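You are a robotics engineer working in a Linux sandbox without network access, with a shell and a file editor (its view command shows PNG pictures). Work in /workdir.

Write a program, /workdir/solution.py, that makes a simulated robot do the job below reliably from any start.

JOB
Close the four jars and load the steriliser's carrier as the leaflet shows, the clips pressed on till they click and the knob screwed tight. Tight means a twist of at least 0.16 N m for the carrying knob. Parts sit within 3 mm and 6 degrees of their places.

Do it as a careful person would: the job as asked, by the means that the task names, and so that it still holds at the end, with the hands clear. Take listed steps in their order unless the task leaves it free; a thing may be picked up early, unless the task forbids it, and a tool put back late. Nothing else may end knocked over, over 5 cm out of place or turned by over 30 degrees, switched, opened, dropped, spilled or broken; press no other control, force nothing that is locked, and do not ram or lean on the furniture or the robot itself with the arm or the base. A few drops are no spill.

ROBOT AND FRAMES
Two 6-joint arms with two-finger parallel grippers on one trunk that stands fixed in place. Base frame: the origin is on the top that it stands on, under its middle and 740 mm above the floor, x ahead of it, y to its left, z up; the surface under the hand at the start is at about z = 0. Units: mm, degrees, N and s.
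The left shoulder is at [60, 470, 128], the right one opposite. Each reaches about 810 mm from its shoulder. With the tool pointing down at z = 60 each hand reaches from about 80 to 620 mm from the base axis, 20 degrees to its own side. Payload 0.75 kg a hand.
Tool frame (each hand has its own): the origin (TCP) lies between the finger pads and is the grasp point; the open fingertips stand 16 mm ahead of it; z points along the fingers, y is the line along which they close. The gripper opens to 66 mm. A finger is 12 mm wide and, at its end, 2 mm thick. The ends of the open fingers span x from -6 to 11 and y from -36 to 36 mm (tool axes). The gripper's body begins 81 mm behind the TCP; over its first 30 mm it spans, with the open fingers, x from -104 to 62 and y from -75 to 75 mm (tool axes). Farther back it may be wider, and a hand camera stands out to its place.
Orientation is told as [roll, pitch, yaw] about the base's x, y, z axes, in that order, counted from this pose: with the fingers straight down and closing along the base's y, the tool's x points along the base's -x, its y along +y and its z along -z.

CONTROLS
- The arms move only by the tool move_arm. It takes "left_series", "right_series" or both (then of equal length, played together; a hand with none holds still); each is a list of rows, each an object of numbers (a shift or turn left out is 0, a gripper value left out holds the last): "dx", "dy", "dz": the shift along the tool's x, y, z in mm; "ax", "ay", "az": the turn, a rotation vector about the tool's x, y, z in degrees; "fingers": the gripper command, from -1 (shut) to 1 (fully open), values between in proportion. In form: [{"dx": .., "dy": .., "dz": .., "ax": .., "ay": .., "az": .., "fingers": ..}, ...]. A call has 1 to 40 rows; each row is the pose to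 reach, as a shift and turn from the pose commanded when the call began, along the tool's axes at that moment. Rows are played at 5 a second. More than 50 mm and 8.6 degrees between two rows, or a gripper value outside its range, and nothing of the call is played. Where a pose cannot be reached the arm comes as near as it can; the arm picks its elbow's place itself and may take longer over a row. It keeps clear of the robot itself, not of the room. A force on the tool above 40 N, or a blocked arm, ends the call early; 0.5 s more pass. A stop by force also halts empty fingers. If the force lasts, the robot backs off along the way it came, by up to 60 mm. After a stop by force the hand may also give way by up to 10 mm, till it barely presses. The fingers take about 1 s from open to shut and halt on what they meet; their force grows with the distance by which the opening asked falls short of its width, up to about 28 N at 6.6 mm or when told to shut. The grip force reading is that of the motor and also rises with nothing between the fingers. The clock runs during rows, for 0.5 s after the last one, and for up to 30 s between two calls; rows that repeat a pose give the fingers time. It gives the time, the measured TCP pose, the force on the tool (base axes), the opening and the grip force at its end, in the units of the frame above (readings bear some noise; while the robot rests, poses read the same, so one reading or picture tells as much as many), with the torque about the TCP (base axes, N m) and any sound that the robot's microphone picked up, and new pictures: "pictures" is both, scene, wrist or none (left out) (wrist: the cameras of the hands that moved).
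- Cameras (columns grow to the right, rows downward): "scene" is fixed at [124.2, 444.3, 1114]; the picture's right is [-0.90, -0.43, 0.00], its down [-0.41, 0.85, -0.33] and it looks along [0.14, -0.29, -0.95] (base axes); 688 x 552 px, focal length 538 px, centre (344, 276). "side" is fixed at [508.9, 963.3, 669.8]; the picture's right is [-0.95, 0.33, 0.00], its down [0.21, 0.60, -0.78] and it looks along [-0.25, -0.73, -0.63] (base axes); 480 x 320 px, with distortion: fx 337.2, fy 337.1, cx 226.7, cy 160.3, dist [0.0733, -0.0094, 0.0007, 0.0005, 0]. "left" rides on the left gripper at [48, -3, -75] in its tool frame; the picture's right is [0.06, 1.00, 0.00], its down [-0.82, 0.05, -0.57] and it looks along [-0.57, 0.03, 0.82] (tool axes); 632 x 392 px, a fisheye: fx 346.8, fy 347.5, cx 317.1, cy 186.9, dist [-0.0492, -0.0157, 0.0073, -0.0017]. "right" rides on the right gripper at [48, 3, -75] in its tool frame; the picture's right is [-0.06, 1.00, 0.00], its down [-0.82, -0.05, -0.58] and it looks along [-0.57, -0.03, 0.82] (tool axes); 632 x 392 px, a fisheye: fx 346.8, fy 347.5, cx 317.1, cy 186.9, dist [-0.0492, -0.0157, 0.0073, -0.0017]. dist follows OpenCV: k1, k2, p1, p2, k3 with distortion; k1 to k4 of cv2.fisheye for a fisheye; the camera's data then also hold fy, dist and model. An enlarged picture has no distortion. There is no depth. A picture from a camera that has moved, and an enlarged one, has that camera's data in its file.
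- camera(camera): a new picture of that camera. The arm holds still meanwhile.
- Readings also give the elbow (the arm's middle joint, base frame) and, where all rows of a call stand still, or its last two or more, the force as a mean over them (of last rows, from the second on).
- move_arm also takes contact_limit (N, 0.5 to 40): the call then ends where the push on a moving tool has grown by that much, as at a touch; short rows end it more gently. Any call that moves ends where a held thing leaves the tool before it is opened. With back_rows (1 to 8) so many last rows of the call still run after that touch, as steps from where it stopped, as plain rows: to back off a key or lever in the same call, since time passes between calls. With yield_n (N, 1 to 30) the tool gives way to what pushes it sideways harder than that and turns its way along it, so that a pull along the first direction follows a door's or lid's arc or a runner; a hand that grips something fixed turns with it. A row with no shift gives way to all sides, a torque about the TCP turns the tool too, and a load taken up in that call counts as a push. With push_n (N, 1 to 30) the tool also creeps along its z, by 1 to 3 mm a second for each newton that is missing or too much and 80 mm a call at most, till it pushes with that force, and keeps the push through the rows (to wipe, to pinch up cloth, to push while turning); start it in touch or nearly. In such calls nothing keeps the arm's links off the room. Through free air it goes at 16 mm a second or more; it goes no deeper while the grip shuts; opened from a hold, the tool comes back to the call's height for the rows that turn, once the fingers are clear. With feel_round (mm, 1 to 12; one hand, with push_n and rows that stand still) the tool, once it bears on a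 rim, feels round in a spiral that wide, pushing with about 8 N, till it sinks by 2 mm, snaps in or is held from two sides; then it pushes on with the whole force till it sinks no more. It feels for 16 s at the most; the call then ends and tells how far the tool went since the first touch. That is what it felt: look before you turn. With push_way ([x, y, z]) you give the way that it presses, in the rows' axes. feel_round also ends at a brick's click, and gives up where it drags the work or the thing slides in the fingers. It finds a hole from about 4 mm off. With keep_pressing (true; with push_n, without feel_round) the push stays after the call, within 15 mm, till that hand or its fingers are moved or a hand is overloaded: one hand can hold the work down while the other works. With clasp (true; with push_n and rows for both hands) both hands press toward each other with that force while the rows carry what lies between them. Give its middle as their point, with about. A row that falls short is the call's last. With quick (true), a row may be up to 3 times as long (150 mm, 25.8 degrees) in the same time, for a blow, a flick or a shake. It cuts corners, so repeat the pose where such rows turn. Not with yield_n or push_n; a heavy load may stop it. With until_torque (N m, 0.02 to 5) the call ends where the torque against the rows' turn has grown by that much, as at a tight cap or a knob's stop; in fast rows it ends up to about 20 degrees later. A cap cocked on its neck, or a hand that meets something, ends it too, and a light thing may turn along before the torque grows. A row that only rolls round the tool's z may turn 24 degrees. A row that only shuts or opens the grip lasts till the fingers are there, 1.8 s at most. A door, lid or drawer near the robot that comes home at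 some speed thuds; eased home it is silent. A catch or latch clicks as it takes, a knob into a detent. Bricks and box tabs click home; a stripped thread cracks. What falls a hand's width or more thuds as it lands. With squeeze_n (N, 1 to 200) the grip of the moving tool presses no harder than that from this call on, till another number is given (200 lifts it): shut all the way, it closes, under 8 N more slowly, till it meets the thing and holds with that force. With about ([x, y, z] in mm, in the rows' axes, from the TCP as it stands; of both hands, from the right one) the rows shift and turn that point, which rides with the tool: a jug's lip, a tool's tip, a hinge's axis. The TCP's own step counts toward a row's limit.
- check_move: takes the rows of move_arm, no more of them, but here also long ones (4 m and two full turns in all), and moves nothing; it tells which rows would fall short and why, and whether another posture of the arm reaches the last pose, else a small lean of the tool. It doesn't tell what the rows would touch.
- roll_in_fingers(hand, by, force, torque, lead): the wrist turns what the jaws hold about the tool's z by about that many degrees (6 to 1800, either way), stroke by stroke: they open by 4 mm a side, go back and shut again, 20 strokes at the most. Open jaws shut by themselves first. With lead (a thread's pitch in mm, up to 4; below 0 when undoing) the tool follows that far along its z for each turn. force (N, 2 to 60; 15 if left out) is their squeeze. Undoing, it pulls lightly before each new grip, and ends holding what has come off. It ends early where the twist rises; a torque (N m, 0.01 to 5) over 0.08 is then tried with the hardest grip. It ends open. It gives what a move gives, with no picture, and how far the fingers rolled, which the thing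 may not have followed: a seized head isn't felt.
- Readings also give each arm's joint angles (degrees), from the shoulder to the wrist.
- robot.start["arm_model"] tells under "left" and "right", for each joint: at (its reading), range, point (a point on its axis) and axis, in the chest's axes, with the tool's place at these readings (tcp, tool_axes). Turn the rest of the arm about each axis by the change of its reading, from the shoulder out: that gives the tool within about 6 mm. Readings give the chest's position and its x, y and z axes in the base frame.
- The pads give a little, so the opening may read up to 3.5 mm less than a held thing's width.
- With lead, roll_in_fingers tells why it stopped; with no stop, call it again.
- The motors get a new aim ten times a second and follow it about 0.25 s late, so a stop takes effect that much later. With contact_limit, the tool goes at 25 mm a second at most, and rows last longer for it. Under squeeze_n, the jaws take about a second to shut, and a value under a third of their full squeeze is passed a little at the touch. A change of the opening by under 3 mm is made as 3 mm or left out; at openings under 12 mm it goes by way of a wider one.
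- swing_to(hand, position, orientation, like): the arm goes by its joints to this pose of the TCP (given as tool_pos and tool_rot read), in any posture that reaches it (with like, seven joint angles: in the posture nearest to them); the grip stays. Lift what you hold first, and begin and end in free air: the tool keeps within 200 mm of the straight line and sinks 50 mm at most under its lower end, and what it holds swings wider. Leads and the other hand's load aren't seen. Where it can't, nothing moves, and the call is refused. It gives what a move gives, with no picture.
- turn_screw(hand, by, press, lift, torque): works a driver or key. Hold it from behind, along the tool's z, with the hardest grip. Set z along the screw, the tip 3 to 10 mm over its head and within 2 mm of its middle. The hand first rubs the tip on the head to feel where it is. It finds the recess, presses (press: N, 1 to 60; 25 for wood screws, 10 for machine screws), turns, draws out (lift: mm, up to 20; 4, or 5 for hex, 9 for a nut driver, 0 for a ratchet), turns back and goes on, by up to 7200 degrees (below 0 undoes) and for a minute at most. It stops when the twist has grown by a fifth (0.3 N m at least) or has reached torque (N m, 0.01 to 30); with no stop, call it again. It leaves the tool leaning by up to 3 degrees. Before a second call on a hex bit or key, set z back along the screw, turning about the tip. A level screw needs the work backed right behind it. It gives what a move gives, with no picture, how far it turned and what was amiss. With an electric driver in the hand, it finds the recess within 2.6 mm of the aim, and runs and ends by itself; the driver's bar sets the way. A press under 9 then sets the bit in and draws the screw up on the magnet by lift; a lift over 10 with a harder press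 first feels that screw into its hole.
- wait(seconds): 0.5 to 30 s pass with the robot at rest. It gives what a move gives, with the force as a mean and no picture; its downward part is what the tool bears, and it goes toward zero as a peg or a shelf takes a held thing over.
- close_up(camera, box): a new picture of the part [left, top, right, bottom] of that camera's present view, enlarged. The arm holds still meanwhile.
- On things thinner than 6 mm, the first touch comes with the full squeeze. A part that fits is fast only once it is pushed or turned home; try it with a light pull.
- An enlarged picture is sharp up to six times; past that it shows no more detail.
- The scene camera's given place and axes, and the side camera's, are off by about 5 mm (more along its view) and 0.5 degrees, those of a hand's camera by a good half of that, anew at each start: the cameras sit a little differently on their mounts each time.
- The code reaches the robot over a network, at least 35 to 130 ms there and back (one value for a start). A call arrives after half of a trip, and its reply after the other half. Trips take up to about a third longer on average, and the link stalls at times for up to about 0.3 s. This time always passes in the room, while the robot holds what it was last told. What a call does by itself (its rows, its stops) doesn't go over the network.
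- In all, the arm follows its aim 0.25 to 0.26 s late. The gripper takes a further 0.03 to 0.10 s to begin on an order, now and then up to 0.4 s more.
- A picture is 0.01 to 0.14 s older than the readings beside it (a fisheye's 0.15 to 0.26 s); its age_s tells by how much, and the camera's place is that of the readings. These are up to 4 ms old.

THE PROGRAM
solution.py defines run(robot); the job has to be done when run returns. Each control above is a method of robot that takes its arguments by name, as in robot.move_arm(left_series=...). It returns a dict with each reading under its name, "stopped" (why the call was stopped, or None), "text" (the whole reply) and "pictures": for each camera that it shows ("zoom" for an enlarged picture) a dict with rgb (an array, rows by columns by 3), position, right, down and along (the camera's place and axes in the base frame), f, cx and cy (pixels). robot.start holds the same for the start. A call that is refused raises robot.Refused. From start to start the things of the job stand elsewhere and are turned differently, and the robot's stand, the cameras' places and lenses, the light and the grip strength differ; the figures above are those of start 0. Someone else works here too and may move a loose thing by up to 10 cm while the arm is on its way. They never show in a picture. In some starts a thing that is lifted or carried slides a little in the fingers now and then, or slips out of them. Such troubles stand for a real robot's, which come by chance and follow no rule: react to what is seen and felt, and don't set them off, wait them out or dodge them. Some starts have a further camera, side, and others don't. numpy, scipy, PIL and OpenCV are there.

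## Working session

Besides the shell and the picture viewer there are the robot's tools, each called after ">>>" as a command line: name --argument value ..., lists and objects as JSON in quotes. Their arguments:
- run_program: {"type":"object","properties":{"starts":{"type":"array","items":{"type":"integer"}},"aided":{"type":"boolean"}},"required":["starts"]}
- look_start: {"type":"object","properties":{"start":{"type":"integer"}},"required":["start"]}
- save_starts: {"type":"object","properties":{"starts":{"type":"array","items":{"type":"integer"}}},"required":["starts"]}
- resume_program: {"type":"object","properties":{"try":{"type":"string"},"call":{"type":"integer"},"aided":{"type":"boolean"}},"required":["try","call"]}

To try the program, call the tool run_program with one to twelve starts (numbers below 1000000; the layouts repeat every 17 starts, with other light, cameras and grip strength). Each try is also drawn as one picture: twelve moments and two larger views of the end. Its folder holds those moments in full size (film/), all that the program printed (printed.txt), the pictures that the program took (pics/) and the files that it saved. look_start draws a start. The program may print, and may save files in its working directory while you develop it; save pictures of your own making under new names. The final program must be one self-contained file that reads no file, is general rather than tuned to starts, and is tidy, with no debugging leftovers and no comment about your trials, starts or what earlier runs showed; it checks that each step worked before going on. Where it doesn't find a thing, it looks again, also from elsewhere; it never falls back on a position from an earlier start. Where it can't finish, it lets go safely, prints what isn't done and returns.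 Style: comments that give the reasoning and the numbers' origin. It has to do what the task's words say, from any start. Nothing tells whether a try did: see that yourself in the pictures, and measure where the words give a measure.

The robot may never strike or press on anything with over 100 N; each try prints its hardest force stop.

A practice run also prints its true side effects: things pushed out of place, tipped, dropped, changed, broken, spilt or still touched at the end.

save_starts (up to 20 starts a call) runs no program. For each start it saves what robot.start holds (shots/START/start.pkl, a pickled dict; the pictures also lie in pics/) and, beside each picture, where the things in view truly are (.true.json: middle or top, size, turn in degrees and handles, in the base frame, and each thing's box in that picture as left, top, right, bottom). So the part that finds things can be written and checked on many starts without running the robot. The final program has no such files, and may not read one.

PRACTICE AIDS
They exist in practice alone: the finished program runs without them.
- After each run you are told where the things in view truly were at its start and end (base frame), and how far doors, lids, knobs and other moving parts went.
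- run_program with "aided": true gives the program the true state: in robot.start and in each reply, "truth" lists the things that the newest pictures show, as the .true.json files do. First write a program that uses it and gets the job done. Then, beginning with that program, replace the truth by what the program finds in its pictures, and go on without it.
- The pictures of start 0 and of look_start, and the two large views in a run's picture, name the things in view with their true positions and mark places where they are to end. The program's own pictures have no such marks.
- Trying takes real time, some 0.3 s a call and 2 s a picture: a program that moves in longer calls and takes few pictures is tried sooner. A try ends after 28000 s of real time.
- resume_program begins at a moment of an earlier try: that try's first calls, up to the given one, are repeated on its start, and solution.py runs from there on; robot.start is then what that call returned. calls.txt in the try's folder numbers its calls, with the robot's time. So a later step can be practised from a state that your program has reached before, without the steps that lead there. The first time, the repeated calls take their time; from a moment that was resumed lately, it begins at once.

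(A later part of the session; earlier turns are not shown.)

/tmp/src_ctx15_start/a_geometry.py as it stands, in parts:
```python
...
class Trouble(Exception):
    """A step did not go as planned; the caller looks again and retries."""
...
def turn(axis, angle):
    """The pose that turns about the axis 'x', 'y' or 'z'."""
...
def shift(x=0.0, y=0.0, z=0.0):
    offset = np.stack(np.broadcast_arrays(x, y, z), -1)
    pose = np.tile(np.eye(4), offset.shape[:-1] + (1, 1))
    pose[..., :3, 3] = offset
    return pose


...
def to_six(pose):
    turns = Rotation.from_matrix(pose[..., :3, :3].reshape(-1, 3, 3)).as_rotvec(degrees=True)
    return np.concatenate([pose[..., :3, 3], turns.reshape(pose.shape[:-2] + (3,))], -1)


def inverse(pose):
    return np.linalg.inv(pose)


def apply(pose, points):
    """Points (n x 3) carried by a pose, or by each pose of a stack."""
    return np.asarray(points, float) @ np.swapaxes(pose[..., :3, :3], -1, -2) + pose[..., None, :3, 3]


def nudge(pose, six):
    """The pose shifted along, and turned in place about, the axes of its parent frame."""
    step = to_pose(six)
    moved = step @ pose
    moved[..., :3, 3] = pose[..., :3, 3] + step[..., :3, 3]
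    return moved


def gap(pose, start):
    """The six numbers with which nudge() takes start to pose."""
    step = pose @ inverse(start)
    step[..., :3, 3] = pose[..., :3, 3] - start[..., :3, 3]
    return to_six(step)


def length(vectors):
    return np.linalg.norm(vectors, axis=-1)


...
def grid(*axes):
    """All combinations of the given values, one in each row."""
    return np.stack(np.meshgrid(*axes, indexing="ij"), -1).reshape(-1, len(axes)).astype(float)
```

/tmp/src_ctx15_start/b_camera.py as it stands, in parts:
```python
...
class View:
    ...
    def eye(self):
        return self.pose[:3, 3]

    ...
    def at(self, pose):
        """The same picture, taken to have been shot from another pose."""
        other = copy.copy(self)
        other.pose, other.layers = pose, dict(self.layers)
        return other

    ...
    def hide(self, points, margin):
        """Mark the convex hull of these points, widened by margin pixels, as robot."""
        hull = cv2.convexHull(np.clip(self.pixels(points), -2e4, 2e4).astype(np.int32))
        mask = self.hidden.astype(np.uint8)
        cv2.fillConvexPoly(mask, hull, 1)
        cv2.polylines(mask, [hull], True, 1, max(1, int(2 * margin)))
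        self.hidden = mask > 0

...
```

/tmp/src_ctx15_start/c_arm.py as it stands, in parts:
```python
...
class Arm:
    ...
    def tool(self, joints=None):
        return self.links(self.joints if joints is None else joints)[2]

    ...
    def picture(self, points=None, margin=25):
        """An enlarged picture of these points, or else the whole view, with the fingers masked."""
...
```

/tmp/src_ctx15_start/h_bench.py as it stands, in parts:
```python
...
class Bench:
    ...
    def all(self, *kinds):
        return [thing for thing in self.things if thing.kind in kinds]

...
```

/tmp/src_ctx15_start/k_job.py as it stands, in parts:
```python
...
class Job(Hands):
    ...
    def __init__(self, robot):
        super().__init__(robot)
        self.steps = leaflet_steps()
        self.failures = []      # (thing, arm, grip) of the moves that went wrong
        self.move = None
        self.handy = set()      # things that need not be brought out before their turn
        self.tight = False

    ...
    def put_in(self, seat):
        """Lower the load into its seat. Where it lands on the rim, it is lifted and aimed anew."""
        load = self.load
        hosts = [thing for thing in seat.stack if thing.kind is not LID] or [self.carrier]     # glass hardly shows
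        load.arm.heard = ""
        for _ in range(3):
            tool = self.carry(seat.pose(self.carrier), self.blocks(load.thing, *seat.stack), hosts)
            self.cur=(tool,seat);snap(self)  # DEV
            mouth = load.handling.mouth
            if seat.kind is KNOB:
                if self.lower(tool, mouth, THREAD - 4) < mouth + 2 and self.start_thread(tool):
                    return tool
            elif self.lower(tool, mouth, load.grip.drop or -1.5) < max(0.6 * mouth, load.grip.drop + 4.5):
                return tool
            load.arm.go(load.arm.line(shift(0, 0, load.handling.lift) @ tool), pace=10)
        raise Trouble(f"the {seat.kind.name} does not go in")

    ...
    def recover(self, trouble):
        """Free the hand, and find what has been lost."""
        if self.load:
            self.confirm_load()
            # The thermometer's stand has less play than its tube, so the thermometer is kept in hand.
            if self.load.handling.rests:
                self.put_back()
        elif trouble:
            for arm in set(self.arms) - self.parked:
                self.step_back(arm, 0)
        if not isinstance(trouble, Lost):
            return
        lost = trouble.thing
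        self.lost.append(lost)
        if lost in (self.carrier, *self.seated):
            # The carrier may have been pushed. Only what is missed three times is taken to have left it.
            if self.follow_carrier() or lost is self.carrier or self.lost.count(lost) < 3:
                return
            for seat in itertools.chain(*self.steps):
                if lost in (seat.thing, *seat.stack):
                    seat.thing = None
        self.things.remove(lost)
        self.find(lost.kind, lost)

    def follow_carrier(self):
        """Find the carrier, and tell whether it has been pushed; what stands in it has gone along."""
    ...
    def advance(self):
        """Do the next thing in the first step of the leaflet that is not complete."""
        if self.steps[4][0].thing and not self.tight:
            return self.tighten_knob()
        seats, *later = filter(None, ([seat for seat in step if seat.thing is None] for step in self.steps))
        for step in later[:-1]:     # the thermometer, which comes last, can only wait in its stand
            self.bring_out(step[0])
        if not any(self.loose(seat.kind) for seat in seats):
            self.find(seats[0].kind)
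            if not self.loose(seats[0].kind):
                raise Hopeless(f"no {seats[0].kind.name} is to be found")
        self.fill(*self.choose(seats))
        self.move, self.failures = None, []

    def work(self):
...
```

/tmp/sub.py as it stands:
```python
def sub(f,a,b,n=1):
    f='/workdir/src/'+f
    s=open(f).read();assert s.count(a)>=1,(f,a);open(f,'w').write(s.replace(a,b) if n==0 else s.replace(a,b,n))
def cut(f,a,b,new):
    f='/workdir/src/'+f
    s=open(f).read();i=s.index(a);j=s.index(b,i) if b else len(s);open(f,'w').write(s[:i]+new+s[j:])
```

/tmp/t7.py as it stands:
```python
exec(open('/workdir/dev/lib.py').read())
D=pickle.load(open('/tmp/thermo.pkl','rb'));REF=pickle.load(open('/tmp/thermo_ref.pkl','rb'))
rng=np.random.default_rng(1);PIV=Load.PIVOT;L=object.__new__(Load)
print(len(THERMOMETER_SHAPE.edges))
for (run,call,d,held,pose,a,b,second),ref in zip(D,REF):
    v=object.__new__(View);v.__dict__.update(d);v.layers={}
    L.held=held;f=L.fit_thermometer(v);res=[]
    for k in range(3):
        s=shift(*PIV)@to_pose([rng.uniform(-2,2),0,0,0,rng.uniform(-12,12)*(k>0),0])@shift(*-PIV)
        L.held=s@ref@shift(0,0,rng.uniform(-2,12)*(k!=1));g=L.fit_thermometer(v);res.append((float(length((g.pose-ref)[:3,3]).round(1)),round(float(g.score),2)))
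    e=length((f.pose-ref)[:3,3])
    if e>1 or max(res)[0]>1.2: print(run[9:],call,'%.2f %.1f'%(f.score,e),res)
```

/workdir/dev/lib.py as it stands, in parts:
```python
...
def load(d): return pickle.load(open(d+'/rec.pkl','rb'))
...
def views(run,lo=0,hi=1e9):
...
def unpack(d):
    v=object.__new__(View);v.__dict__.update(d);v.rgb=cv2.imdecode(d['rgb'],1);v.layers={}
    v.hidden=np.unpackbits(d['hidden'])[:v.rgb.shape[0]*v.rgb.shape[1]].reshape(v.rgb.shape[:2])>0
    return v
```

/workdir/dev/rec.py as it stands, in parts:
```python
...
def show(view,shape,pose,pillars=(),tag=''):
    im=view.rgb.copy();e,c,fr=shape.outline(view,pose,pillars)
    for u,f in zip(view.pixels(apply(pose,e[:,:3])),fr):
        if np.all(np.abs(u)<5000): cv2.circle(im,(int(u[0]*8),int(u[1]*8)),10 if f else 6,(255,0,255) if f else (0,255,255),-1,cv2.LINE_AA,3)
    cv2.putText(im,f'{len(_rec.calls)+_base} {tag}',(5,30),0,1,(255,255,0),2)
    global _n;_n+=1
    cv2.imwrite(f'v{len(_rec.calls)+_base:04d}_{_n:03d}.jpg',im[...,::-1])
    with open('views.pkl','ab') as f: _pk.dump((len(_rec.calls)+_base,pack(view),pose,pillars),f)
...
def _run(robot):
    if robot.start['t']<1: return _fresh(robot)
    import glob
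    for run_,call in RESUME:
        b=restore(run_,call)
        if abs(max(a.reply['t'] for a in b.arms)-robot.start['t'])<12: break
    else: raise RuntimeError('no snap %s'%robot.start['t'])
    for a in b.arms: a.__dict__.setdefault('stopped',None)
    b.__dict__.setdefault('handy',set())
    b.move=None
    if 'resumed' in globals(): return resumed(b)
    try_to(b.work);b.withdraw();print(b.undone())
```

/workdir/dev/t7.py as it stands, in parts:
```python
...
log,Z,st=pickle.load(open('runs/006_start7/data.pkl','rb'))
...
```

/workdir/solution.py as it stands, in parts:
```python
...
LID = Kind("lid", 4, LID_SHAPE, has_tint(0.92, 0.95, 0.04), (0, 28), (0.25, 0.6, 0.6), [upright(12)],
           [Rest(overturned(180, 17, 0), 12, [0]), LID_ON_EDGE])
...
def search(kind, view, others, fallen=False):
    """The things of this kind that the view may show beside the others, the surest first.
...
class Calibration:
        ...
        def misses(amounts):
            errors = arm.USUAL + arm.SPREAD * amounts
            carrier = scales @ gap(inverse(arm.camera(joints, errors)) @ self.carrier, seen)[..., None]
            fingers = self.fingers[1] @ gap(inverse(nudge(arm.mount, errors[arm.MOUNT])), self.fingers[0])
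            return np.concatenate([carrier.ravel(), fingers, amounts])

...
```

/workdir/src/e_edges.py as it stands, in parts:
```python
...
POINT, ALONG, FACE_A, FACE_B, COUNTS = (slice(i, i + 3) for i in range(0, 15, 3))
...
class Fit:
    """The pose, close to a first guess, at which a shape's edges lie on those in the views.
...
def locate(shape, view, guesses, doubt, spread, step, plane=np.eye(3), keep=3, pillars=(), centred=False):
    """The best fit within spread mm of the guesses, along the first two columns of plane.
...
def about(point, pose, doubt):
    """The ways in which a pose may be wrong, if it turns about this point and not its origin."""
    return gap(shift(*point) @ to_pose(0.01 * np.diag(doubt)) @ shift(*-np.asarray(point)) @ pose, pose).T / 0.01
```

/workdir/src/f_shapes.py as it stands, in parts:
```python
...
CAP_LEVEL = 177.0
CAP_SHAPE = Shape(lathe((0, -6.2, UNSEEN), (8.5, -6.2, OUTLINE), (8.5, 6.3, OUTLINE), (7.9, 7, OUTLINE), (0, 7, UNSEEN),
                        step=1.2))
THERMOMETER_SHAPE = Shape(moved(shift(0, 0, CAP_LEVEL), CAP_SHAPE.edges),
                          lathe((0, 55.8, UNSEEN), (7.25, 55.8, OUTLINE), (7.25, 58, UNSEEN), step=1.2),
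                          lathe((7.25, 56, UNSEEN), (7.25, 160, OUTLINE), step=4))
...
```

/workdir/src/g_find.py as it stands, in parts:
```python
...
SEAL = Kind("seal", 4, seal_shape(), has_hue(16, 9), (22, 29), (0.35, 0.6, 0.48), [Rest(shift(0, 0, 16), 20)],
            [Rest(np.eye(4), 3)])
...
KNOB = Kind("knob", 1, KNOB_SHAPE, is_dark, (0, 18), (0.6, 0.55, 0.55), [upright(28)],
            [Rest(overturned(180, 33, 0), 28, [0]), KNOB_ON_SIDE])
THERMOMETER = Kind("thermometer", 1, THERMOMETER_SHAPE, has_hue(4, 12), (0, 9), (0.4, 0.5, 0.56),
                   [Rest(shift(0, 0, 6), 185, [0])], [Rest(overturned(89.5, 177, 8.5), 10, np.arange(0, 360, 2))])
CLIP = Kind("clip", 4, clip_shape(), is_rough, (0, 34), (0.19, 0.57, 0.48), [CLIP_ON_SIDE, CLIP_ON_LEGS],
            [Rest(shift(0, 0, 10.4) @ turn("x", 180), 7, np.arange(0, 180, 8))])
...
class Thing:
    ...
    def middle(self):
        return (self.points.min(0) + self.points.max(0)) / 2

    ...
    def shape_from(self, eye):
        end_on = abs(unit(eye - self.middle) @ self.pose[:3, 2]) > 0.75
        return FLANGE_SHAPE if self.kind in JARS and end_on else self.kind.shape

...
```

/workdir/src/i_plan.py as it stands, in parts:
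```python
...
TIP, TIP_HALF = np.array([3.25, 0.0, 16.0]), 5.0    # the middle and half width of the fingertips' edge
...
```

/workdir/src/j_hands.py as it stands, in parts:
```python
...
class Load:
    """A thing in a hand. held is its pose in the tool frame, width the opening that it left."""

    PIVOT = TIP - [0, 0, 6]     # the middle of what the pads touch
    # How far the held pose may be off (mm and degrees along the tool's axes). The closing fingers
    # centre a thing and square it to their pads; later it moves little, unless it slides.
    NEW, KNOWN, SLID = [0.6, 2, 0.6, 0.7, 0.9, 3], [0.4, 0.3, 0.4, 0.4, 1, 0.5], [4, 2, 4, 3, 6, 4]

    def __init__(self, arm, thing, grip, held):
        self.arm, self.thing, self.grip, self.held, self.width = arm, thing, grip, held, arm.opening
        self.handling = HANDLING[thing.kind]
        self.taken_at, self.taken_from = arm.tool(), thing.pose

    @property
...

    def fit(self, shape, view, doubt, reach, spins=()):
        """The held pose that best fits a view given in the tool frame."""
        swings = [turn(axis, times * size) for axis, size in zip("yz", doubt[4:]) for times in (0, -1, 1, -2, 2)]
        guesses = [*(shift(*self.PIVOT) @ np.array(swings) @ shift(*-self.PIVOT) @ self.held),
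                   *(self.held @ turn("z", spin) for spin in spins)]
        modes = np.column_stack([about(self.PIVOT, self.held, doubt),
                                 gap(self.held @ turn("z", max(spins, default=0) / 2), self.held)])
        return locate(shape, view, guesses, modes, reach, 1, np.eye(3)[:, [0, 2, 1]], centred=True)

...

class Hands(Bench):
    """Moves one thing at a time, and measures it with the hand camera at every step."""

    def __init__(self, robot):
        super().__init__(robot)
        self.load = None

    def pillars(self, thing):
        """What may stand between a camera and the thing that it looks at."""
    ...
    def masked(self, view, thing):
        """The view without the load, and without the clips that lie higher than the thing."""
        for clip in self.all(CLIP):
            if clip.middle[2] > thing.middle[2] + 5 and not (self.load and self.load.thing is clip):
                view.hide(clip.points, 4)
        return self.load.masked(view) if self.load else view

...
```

```bash
cd /workdir && cat > /tmp/p6.py <<'E'
exec(open('/workdir/dev/sub.py').read())
cut('j_hands.py','    def fit(self, shape, view, doubt, reach, spins=()):','class Hands(Bench)','''    def fit_within(self, shape, view, doubt, reach, spins=()):
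        swings = [turn(axis, times * size) for axis, size in zip("yz", doubt[4:]) for times in (0, -1, 1, -2, 2)]
        guesses = [*(shift(*self.PIVOT) @ np.array(swings) @ shift(*-self.PIVOT) @ self.held),
                   *(self.held @ turn("z", spin) for spin in spins)]
        modes = np.column_stack([about(self.PIVOT, self.held, doubt),
                                 gap(self.held @ turn("z", max(spins, default=0) / 2), self.held)])
        return locate(shape, view, guesses, modes, reach, 1, self.PADS, centred=True)

    def fit(self, shape, view, usual):
        """The held pose that best fits a view given in the tool frame.

        Much is hidden by the fingers, and a free fit would wander along the line of sight.
        So it is held to the usual doubt, unless a slide clearly fits better.
        """
        # A seal that slides between the pads spins about its own middle.
        spins = (-5, 5, -10, 10, -15, 15) if self.thing.kind is SEAL else ()
        held = self.fit_within(shape, view, usual, usual[1] + 1)
        slid = self.fit_within(shape, view, self.SLID, 10, spins)
        # Where little of it shows, some slide always fits a bit better.
        telling = min(held.seen, slid.seen) > 0.4 or held.score < self.handling.sure
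        log('  scores %.2f %.2f'%(held.score,slid.score),'WIDE %s'%'!' if telling and slid.score > held.score + 0.06 else '')  # DEV
        return slid if telling and slid.score > held.score + 0.06 else held

    def fit_thermometer(self, view):
        """Seen end on, its ticks and digits pass for edges. So its cap is found first, then its swing about that."""
        top = self.held @ shift(0, 0, CAP_LEVEL)
        cap = locate(CAP_SHAPE, view, [top], [6, 2, 6, 3, 8, 3], 14, 1, self.PADS, keep=4, centred=True).pose
        beside_cap = view.at(view.pose)
        beside_cap.hide(apply(cap, CAP_SHAPE.edges[:, POINT]), 4)

        def refine(picture, guess, play):
            modes = about(cap[:3, 3], guess, [play, play, play, 1, 1, 1])
            return Fit(THERMOMETER_SHAPE, [picture], guess, modes, widths=(6, 4, 3, 2, 1.5, 1, 1))

        def merit(fit):
            """Misses count against hits, so the scale is taken to be hidden only if it is found nowhere."""
            return (fit.score - 0.4 - 0.015 * abs(gap(fit.pose, self.held)[4])) * fit.count

        swung = nudge(top, grid(*(cap - top)[:3, 3], 0, np.arange(-15, 16), 0)) @ shift(0, 0, -CAP_LEVEL)
        return refine(view, max((refine(beside_cap, guess, 0.1) for guess in swung), key=merit).pose, 0.5)

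    def check(self, usual=KNOWN):
        """See in a picture of the hand whether the thing has slid along the pads or swung on them."""
        arm, self.thing.pose = self.arm, self.pose
        view = arm.picture(self.thing.points, 40)
        shape = self.thing.shape_from(view.eye)
        view = view.at(inverse(arm.tool()) @ view.pose)
        fit = self.fit_thermometer(view) if self.thing.kind is THERMOMETER else self.fit(shape, view, usual)
        slide = to_six(shift(*-self.PIVOT) @ fit.pose @ self.grip.pose @ shift(*self.PIVOT))
        log('in hand',self.thing.kind.name,gap(fit.pose,self.held),'score %.2f seen %.2f'%(fit.score,fit.seen),'open',arm.opening,'slide',slide);show(view,shape,fit.pose)  # DEV
        if fit.score < self.handling.sure or abs(arm.opening - self.width) > 4:
            raise Trouble(f"the {self.thing.kind.name} is not held as it should be")
        self.held = fit.pose
        # Beyond this the fingers would be in the way at the seat; so it gets a new grip if it can.
        if self.handling.rests and (length(slide[[0, 2]]) > 8 or length(slide[3:5]) > 11):
            raise Trouble(f"the {self.thing.kind.name} hangs askew")


''')
sub('j_hands.py','''    PIVOT = TIP - [0, 0, 6]     # the middle of what the pads touch
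''','''    PIVOT = TIP - [0, 0, 6]     # the middle of what the pads touch
    PADS = np.eye(3)[:, [0, 2, 1]]  # their plane, and its normal
''')
# the knob and the clips hide what lies below them
sub('j_hands.py','''        """The view without the load, and without the clips that lie higher than the thing."""
        for clip in self.all(CLIP):
            if clip.middle[2] > thing.middle[2] + 5 and not (self.load and self.load.thing is clip):
                view.hide(clip.points, 4)''','''        """The view without the load, and without the clips and the knob where they lie higher than the thing."""
        for other in self.all(CLIP, KNOB):
            if other.middle[2] > thing.middle[2] + 5 and not (self.load and self.load.thing is other):
                view.hide(other.points, 4)''')
E
python3 /tmp/p6.py; time python3 /tmp/t7.py; grep -n "measure carrier" runs/039_start255/out.txt | tail -8;  grep -h "measure carrier" runs/03[89]_*/out.txt | awk '{print $(NF-2), $NF}' | sort | head -30 | tr '\n' '|'
```

```text
1465
231 1131 0.88 0.0 [(0.0, 0.88), (2.6, 0.74), (0.0, 0.89)]
234 1195 0.87 0.0 [(1.1, 0.91), (0.7, 0.88), (1.4, 0.91)]
234 1201 0.83 0.1 [(0.2, 0.83), (0.8, 0.77), (1.7, 0.78)]
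235 1102 0.95 0.5 [(0.4, 0.96), (0.4, 0.95), (13.2, 0.82)]
223 1131 0.87 0.0 [(0.0, 0.86), (0.0, 0.86), (1.3, 0.79)]
235 1111 0.84 1.1 [(1.0, 0.85), (44.7, 0.55), (3.7, 0.74)]
245 1053 0.79 0.2 [(1.3, 0.88), (1.5, 0.89), (0.4, 0.79)]
245 1059 0.72 0.2 [(1.2, 0.85), (2.6, 0.81), (2.6, 0.81)]
247 1147 0.91 0.0 [(0.0, 0.91), (3.1, 0.69), (0.0, 0.91)]
248 1024 0.90 0.0 [(0.0, 0.9), (2.3, 0.71), (0.0, 0.9)]
681:[1168] measure carrier moved [ 0.17 -0.    0.07  0.28  0.17 -0.08] score 0.45 seen 0.40
682:[1170] measure carrier moved [ 0.48 -0.08  0.03  0.17  0.01 -0.29] score 0.47 seen 0.40
685:[1178] measure carrier moved [ 0.07 -0.08  0.05 -0.03  0.   -0.28] score 0.44 seen 0.40
686:[1180] measure carrier moved [0.58 0.07 0.05 0.22 0.04 0.22] score 0.45 seen 0.40
689:[1188] measure carrier moved [ 0.59  0.06 -0.01  0.12 -0.04  0.02] score 0.40 seen 0.38
690:[1190] measure carrier moved [ 5.46 -5.69 -0.13 -0.1  -0.03 -0.19] score 0.40 seen 0.36
693:[1198] measure carrier moved [ 0.32 -0.03  0.13  0.23  0.08  1.16] score 0.45 seen 0.41
694:[1200] measure carrier moved [-0.   -0.33  0.04  0.1   0.05 -0.07] score 0.44 seen 0.40
0.21 0.27|0.22 0.27|0.26 0.15|0.35 0.25|0.38 0.23|0.40 0.36|0.40 0.37|0.40 0.38|0.40 0.43|0.41 0.38|0.41 0.39|0.42 0.38|0.42 0.40|0.43 0.40|0.43 0.41|0.44 0.40|0.44 0.40|0.44 0.40|0.44 0.40|0.44 0.41|0.45 0.39|0.45 0.40|0.45 0.40|0.45 0.41|0.47 0.16|0.47 0.40|0.57 0.28|0.58 0.28|0.62 0.30|0.68 0.33|
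real	1m41.594s
user	1m39.550s
sys	0m1.455s
```

```bash
cd /workdir && cat > /tmp/p7.py <<'E'
exec(open('/workdir/dev/sub.py').read())
sub('k_job.py','''        self.move = None
        self.handy''','''        self.move = None
        self.false_alarms = 0   # how often a hand has missed the carrier in this step, though it stood in its place
        self.handy''')
sub('k_job.py','''        hosts = [thing for thing in seat.stack if thing.kind is not LID] or [self.carrier]     # glass hardly shows
''','''        hosts = [thing for thing in seat.stack if thing.kind is not LID]    # clear glass hardly shows
        if not hosts and self.false_alarms < 2:     # else the scene camera's measure of the carrier has to do
            hosts = [self.carrier]
''')
sub('k_job.py','''            if self.follow_carrier() or lost is self.carrier or self.lost.count(lost) < 3:
                return
''','''            pushed = self.follow_carrier()
            self.false_alarms += lost is self.carrier and not pushed
            if pushed or lost is self.carrier or self.lost.count(lost) < 3:
                return
''')
sub('k_job.py','''        self.move, self.failures = None, []
''','''        self.move, self.failures, self.false_alarms = None, [], 0
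''')
s=open('/workdir/dev/rec.py').read()
s=s.replace("    b.__dict__.setdefault('handy',set())\n","    b.__dict__.setdefault('handy',set());b.__dict__.setdefault('false_alarms',0)\n")
open('/workdir/dev/rec.py','w').write(s)
E
python3 /tmp/p7.py; ./mk.sh
grep -n "BARE\|with_tab" solution.py; cat > /tmp/t9.py <<'E'
exec(open('/workdir/dev/lib.py').read())
import re
# new thermometer shape: scores when measuring in the stand / tube and in the overview
for run in sorted(glob.glob('/workdir/runs/039_*')):
    run=run.split('/')[-1];L={}
    for l in open(f'/workdir/runs/{run}/out.txt'):
        m=re.match(r'\[(\d+)\] measure thermometer .*score (\S+) seen (\S+)',l)
        if m: L[int(m[1])]=(float(m[2]),float(m[3]))
    o=[]
    for call,v,pose,pil in views(run,min(L)):
        if call in L:
            f=locate(THERMOMETER_SHAPE,v,[nudge(pose,[2,-1,z,0,0,0]) for z in (0,-2,2)],about(apply(pose,[THERMOMETER_SHAPE.edges[:,:3].mean(0)])[0],pose,[3,3,2,1.5,1.5,4]),5,.7,pillars=pil)
            o.append('%s->%.2f %.2f d%.1f'%(L[call],f.score,f.seen,length(apply(f.pose,[[0,0,0],[0,0,150]])-apply(pose,[[0,0,0],[0,0,150]])).max()))
    S=load('/workdir/runs/'+run)[2];v=unpack(S['overviews'][0])
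    print(run[9:],o,[(t.middle.round().tolist(),round(t.score,2)) for t,m in search(THERMOMETER,v,[])])
E
python3 /tmp/t9.py
```

```text
245 ['(0.88, 1.0)->0.91 1.00 d0.3', '(0.82, 1.0)->0.83 1.00 d0.1', '(0.77, 1.0)->0.81 1.00 d0.1'] [([621.0, -141.0, 98.0], np.float64(0.83)), ([711.0, 392.0, 98.0], np.float64(0.55)), ([469.0, 191.0, 98.0], np.float64(0.46))]
246 ['(0.96, 1.0)->0.96 1.00 d0.2', '(0.92, 1.0)->0.93 1.00 d0.3', '(0.92, 1.0)->0.94 1.00 d0.5'] [([546.0, -109.0, 98.0], np.float64(0.94)), ([719.0, 417.0, 98.0], np.float64(0.41)), ([727.0, 313.0, 98.0], np.float64(0.33))]
247 ['(0.96, 1.0)->0.96 1.00 d0.1', '(0.92, 1.0)->0.92 1.00 d0.5', '(0.9, 1.0)->0.89 1.00 d1.7'] [([576.0, -127.0, 98.0], np.float64(0.93)), ([774.0, 438.0, 98.0], np.float64(0.39)), ([774.0, 334.0, 98.0], np.float64(0.4))]
248 ['(0.92, 1.0)->0.92 1.00 d0.2', '(0.88, 1.0)->0.90 1.00 d0.5', '(0.88, 1.0)->0.89 1.00 d0.2'] [([370.0, -201.0, 98.0], np.float64(0.94)), ([707.0, 385.0, 98.0], np.float64(0.43)), ([683.0, 269.0, 98.0], np.float64(0.41))]
249 ['(0.93, 1.0)->0.94 1.00 d0.5', '(0.9, 1.0)->0.92 1.00 d0.9', '(0.86, 1.0)->0.88 1.00 d0.2'] [([592.0, -224.0, 98.0], np.float64(0.96)), ([750.0, 173.0, 98.0], np.float64(0.5)), ([763.0, 278.0, 98.0], np.float64(0.42))]
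250 ['(0.93, 1.0)->0.93 1.00 d0.6', '(0.9, 1.0)->0.86 1.00 d0.9', '(0.91, 1.0)->0.92 1.00 d0.3'] [([549.0, -168.0, 98.0], np.float64(0.96)), ([766.0, 385.0, 98.0], np.float64(0.37)), ([413.0, 483.0, 98.0], np.float64(0.36))]
251 ['(0.92, 1.0)->0.93 1.00 d0.1', '(0.85, 1.0)->0.86 1.00 d1.2', '(0.86, 1.0)->0.89 1.00 d0.4'] [([394.0, -178.0, 98.0], np.float64(0.95)), ([752.0, 369.0, 98.0], np.float64(0.44)), ([738.0, 263.0, 98.0], np.float64(0.47))]
252 ['(0.96, 1.0)->0.96 1.00 d0.3', '(0.94, 1.0)->0.93 1.00 d0.2', '(0.96, 1.0)->0.96 1.00 d0.2'] [([348.0, -284.0, 98.0], np.float64(0.94)), ([68.0, 155.0, 98.0], np.float64(0.58)), ([703.0, 360.0, 98.0], np.float64(0.46))]
253 ['(0.96, 1.0)->0.96 1.00 d0.3', '(0.92, 1.0)->0.93 1.00 d0.4', '(0.93, 1.0)->0.93 1.00 d0.2'] [([537.0, -299.0, 98.0], np.float64(0.96)), ([721.0, 273.0, 98.0], np.float64(0.41)), ([751.0, 377.0, 98.0], np.float64(0.35))]
255 ['(0.94, 1.0)->0.95 1.00 d0.0', '(0.89, 1.0)->0.90 1.00 d0.1'] [([575.0, -149.0, 98.0], np.float64(0.95)), ([756.0, 331.0, 98.0], np.float64(0.42)), ([758.0, 228.0, 98.0], np.float64(0.4))]
257 ['(0.95, 1.0)->0.95 1.00 d0.1', '(0.94, 1.0)->0.93 1.00 d0.1', '(0.93, 1.0)->0.93 1.00 d0.1'] [([515.0, -230.0, 98.0], np.float64(0.94)), ([747.0, 324.0, 98.0], np.float64(0.42)), ([382.0, 169.0, 98.0], np.float64(0.33))]
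260 ['(0.93, 1.0)->0.94 1.00 d0.5', '(0.91, 1.0)->0.90 1.00 d0.5', '(0.92, 1.0)->0.93 1.00 d0.4'] [([550.0, -171.0, 98.0], np.float64(0.95)), ([731.0, 464.0, 98.0], np.float64(0.44)), ([736.0, 360.0, 98.0], np.float64(0.46))]
```

```bash
cd /workdir && python3 - <<'E'
exec(open('/workdir/dev/sub.py').read())
sub('g_find.py','(0, 9), (0.4, 0.5, 0.56)','(0, 9), (0.4, 0.6, 0.56)')
E
./mk.sh
```

```text
(no output)
```

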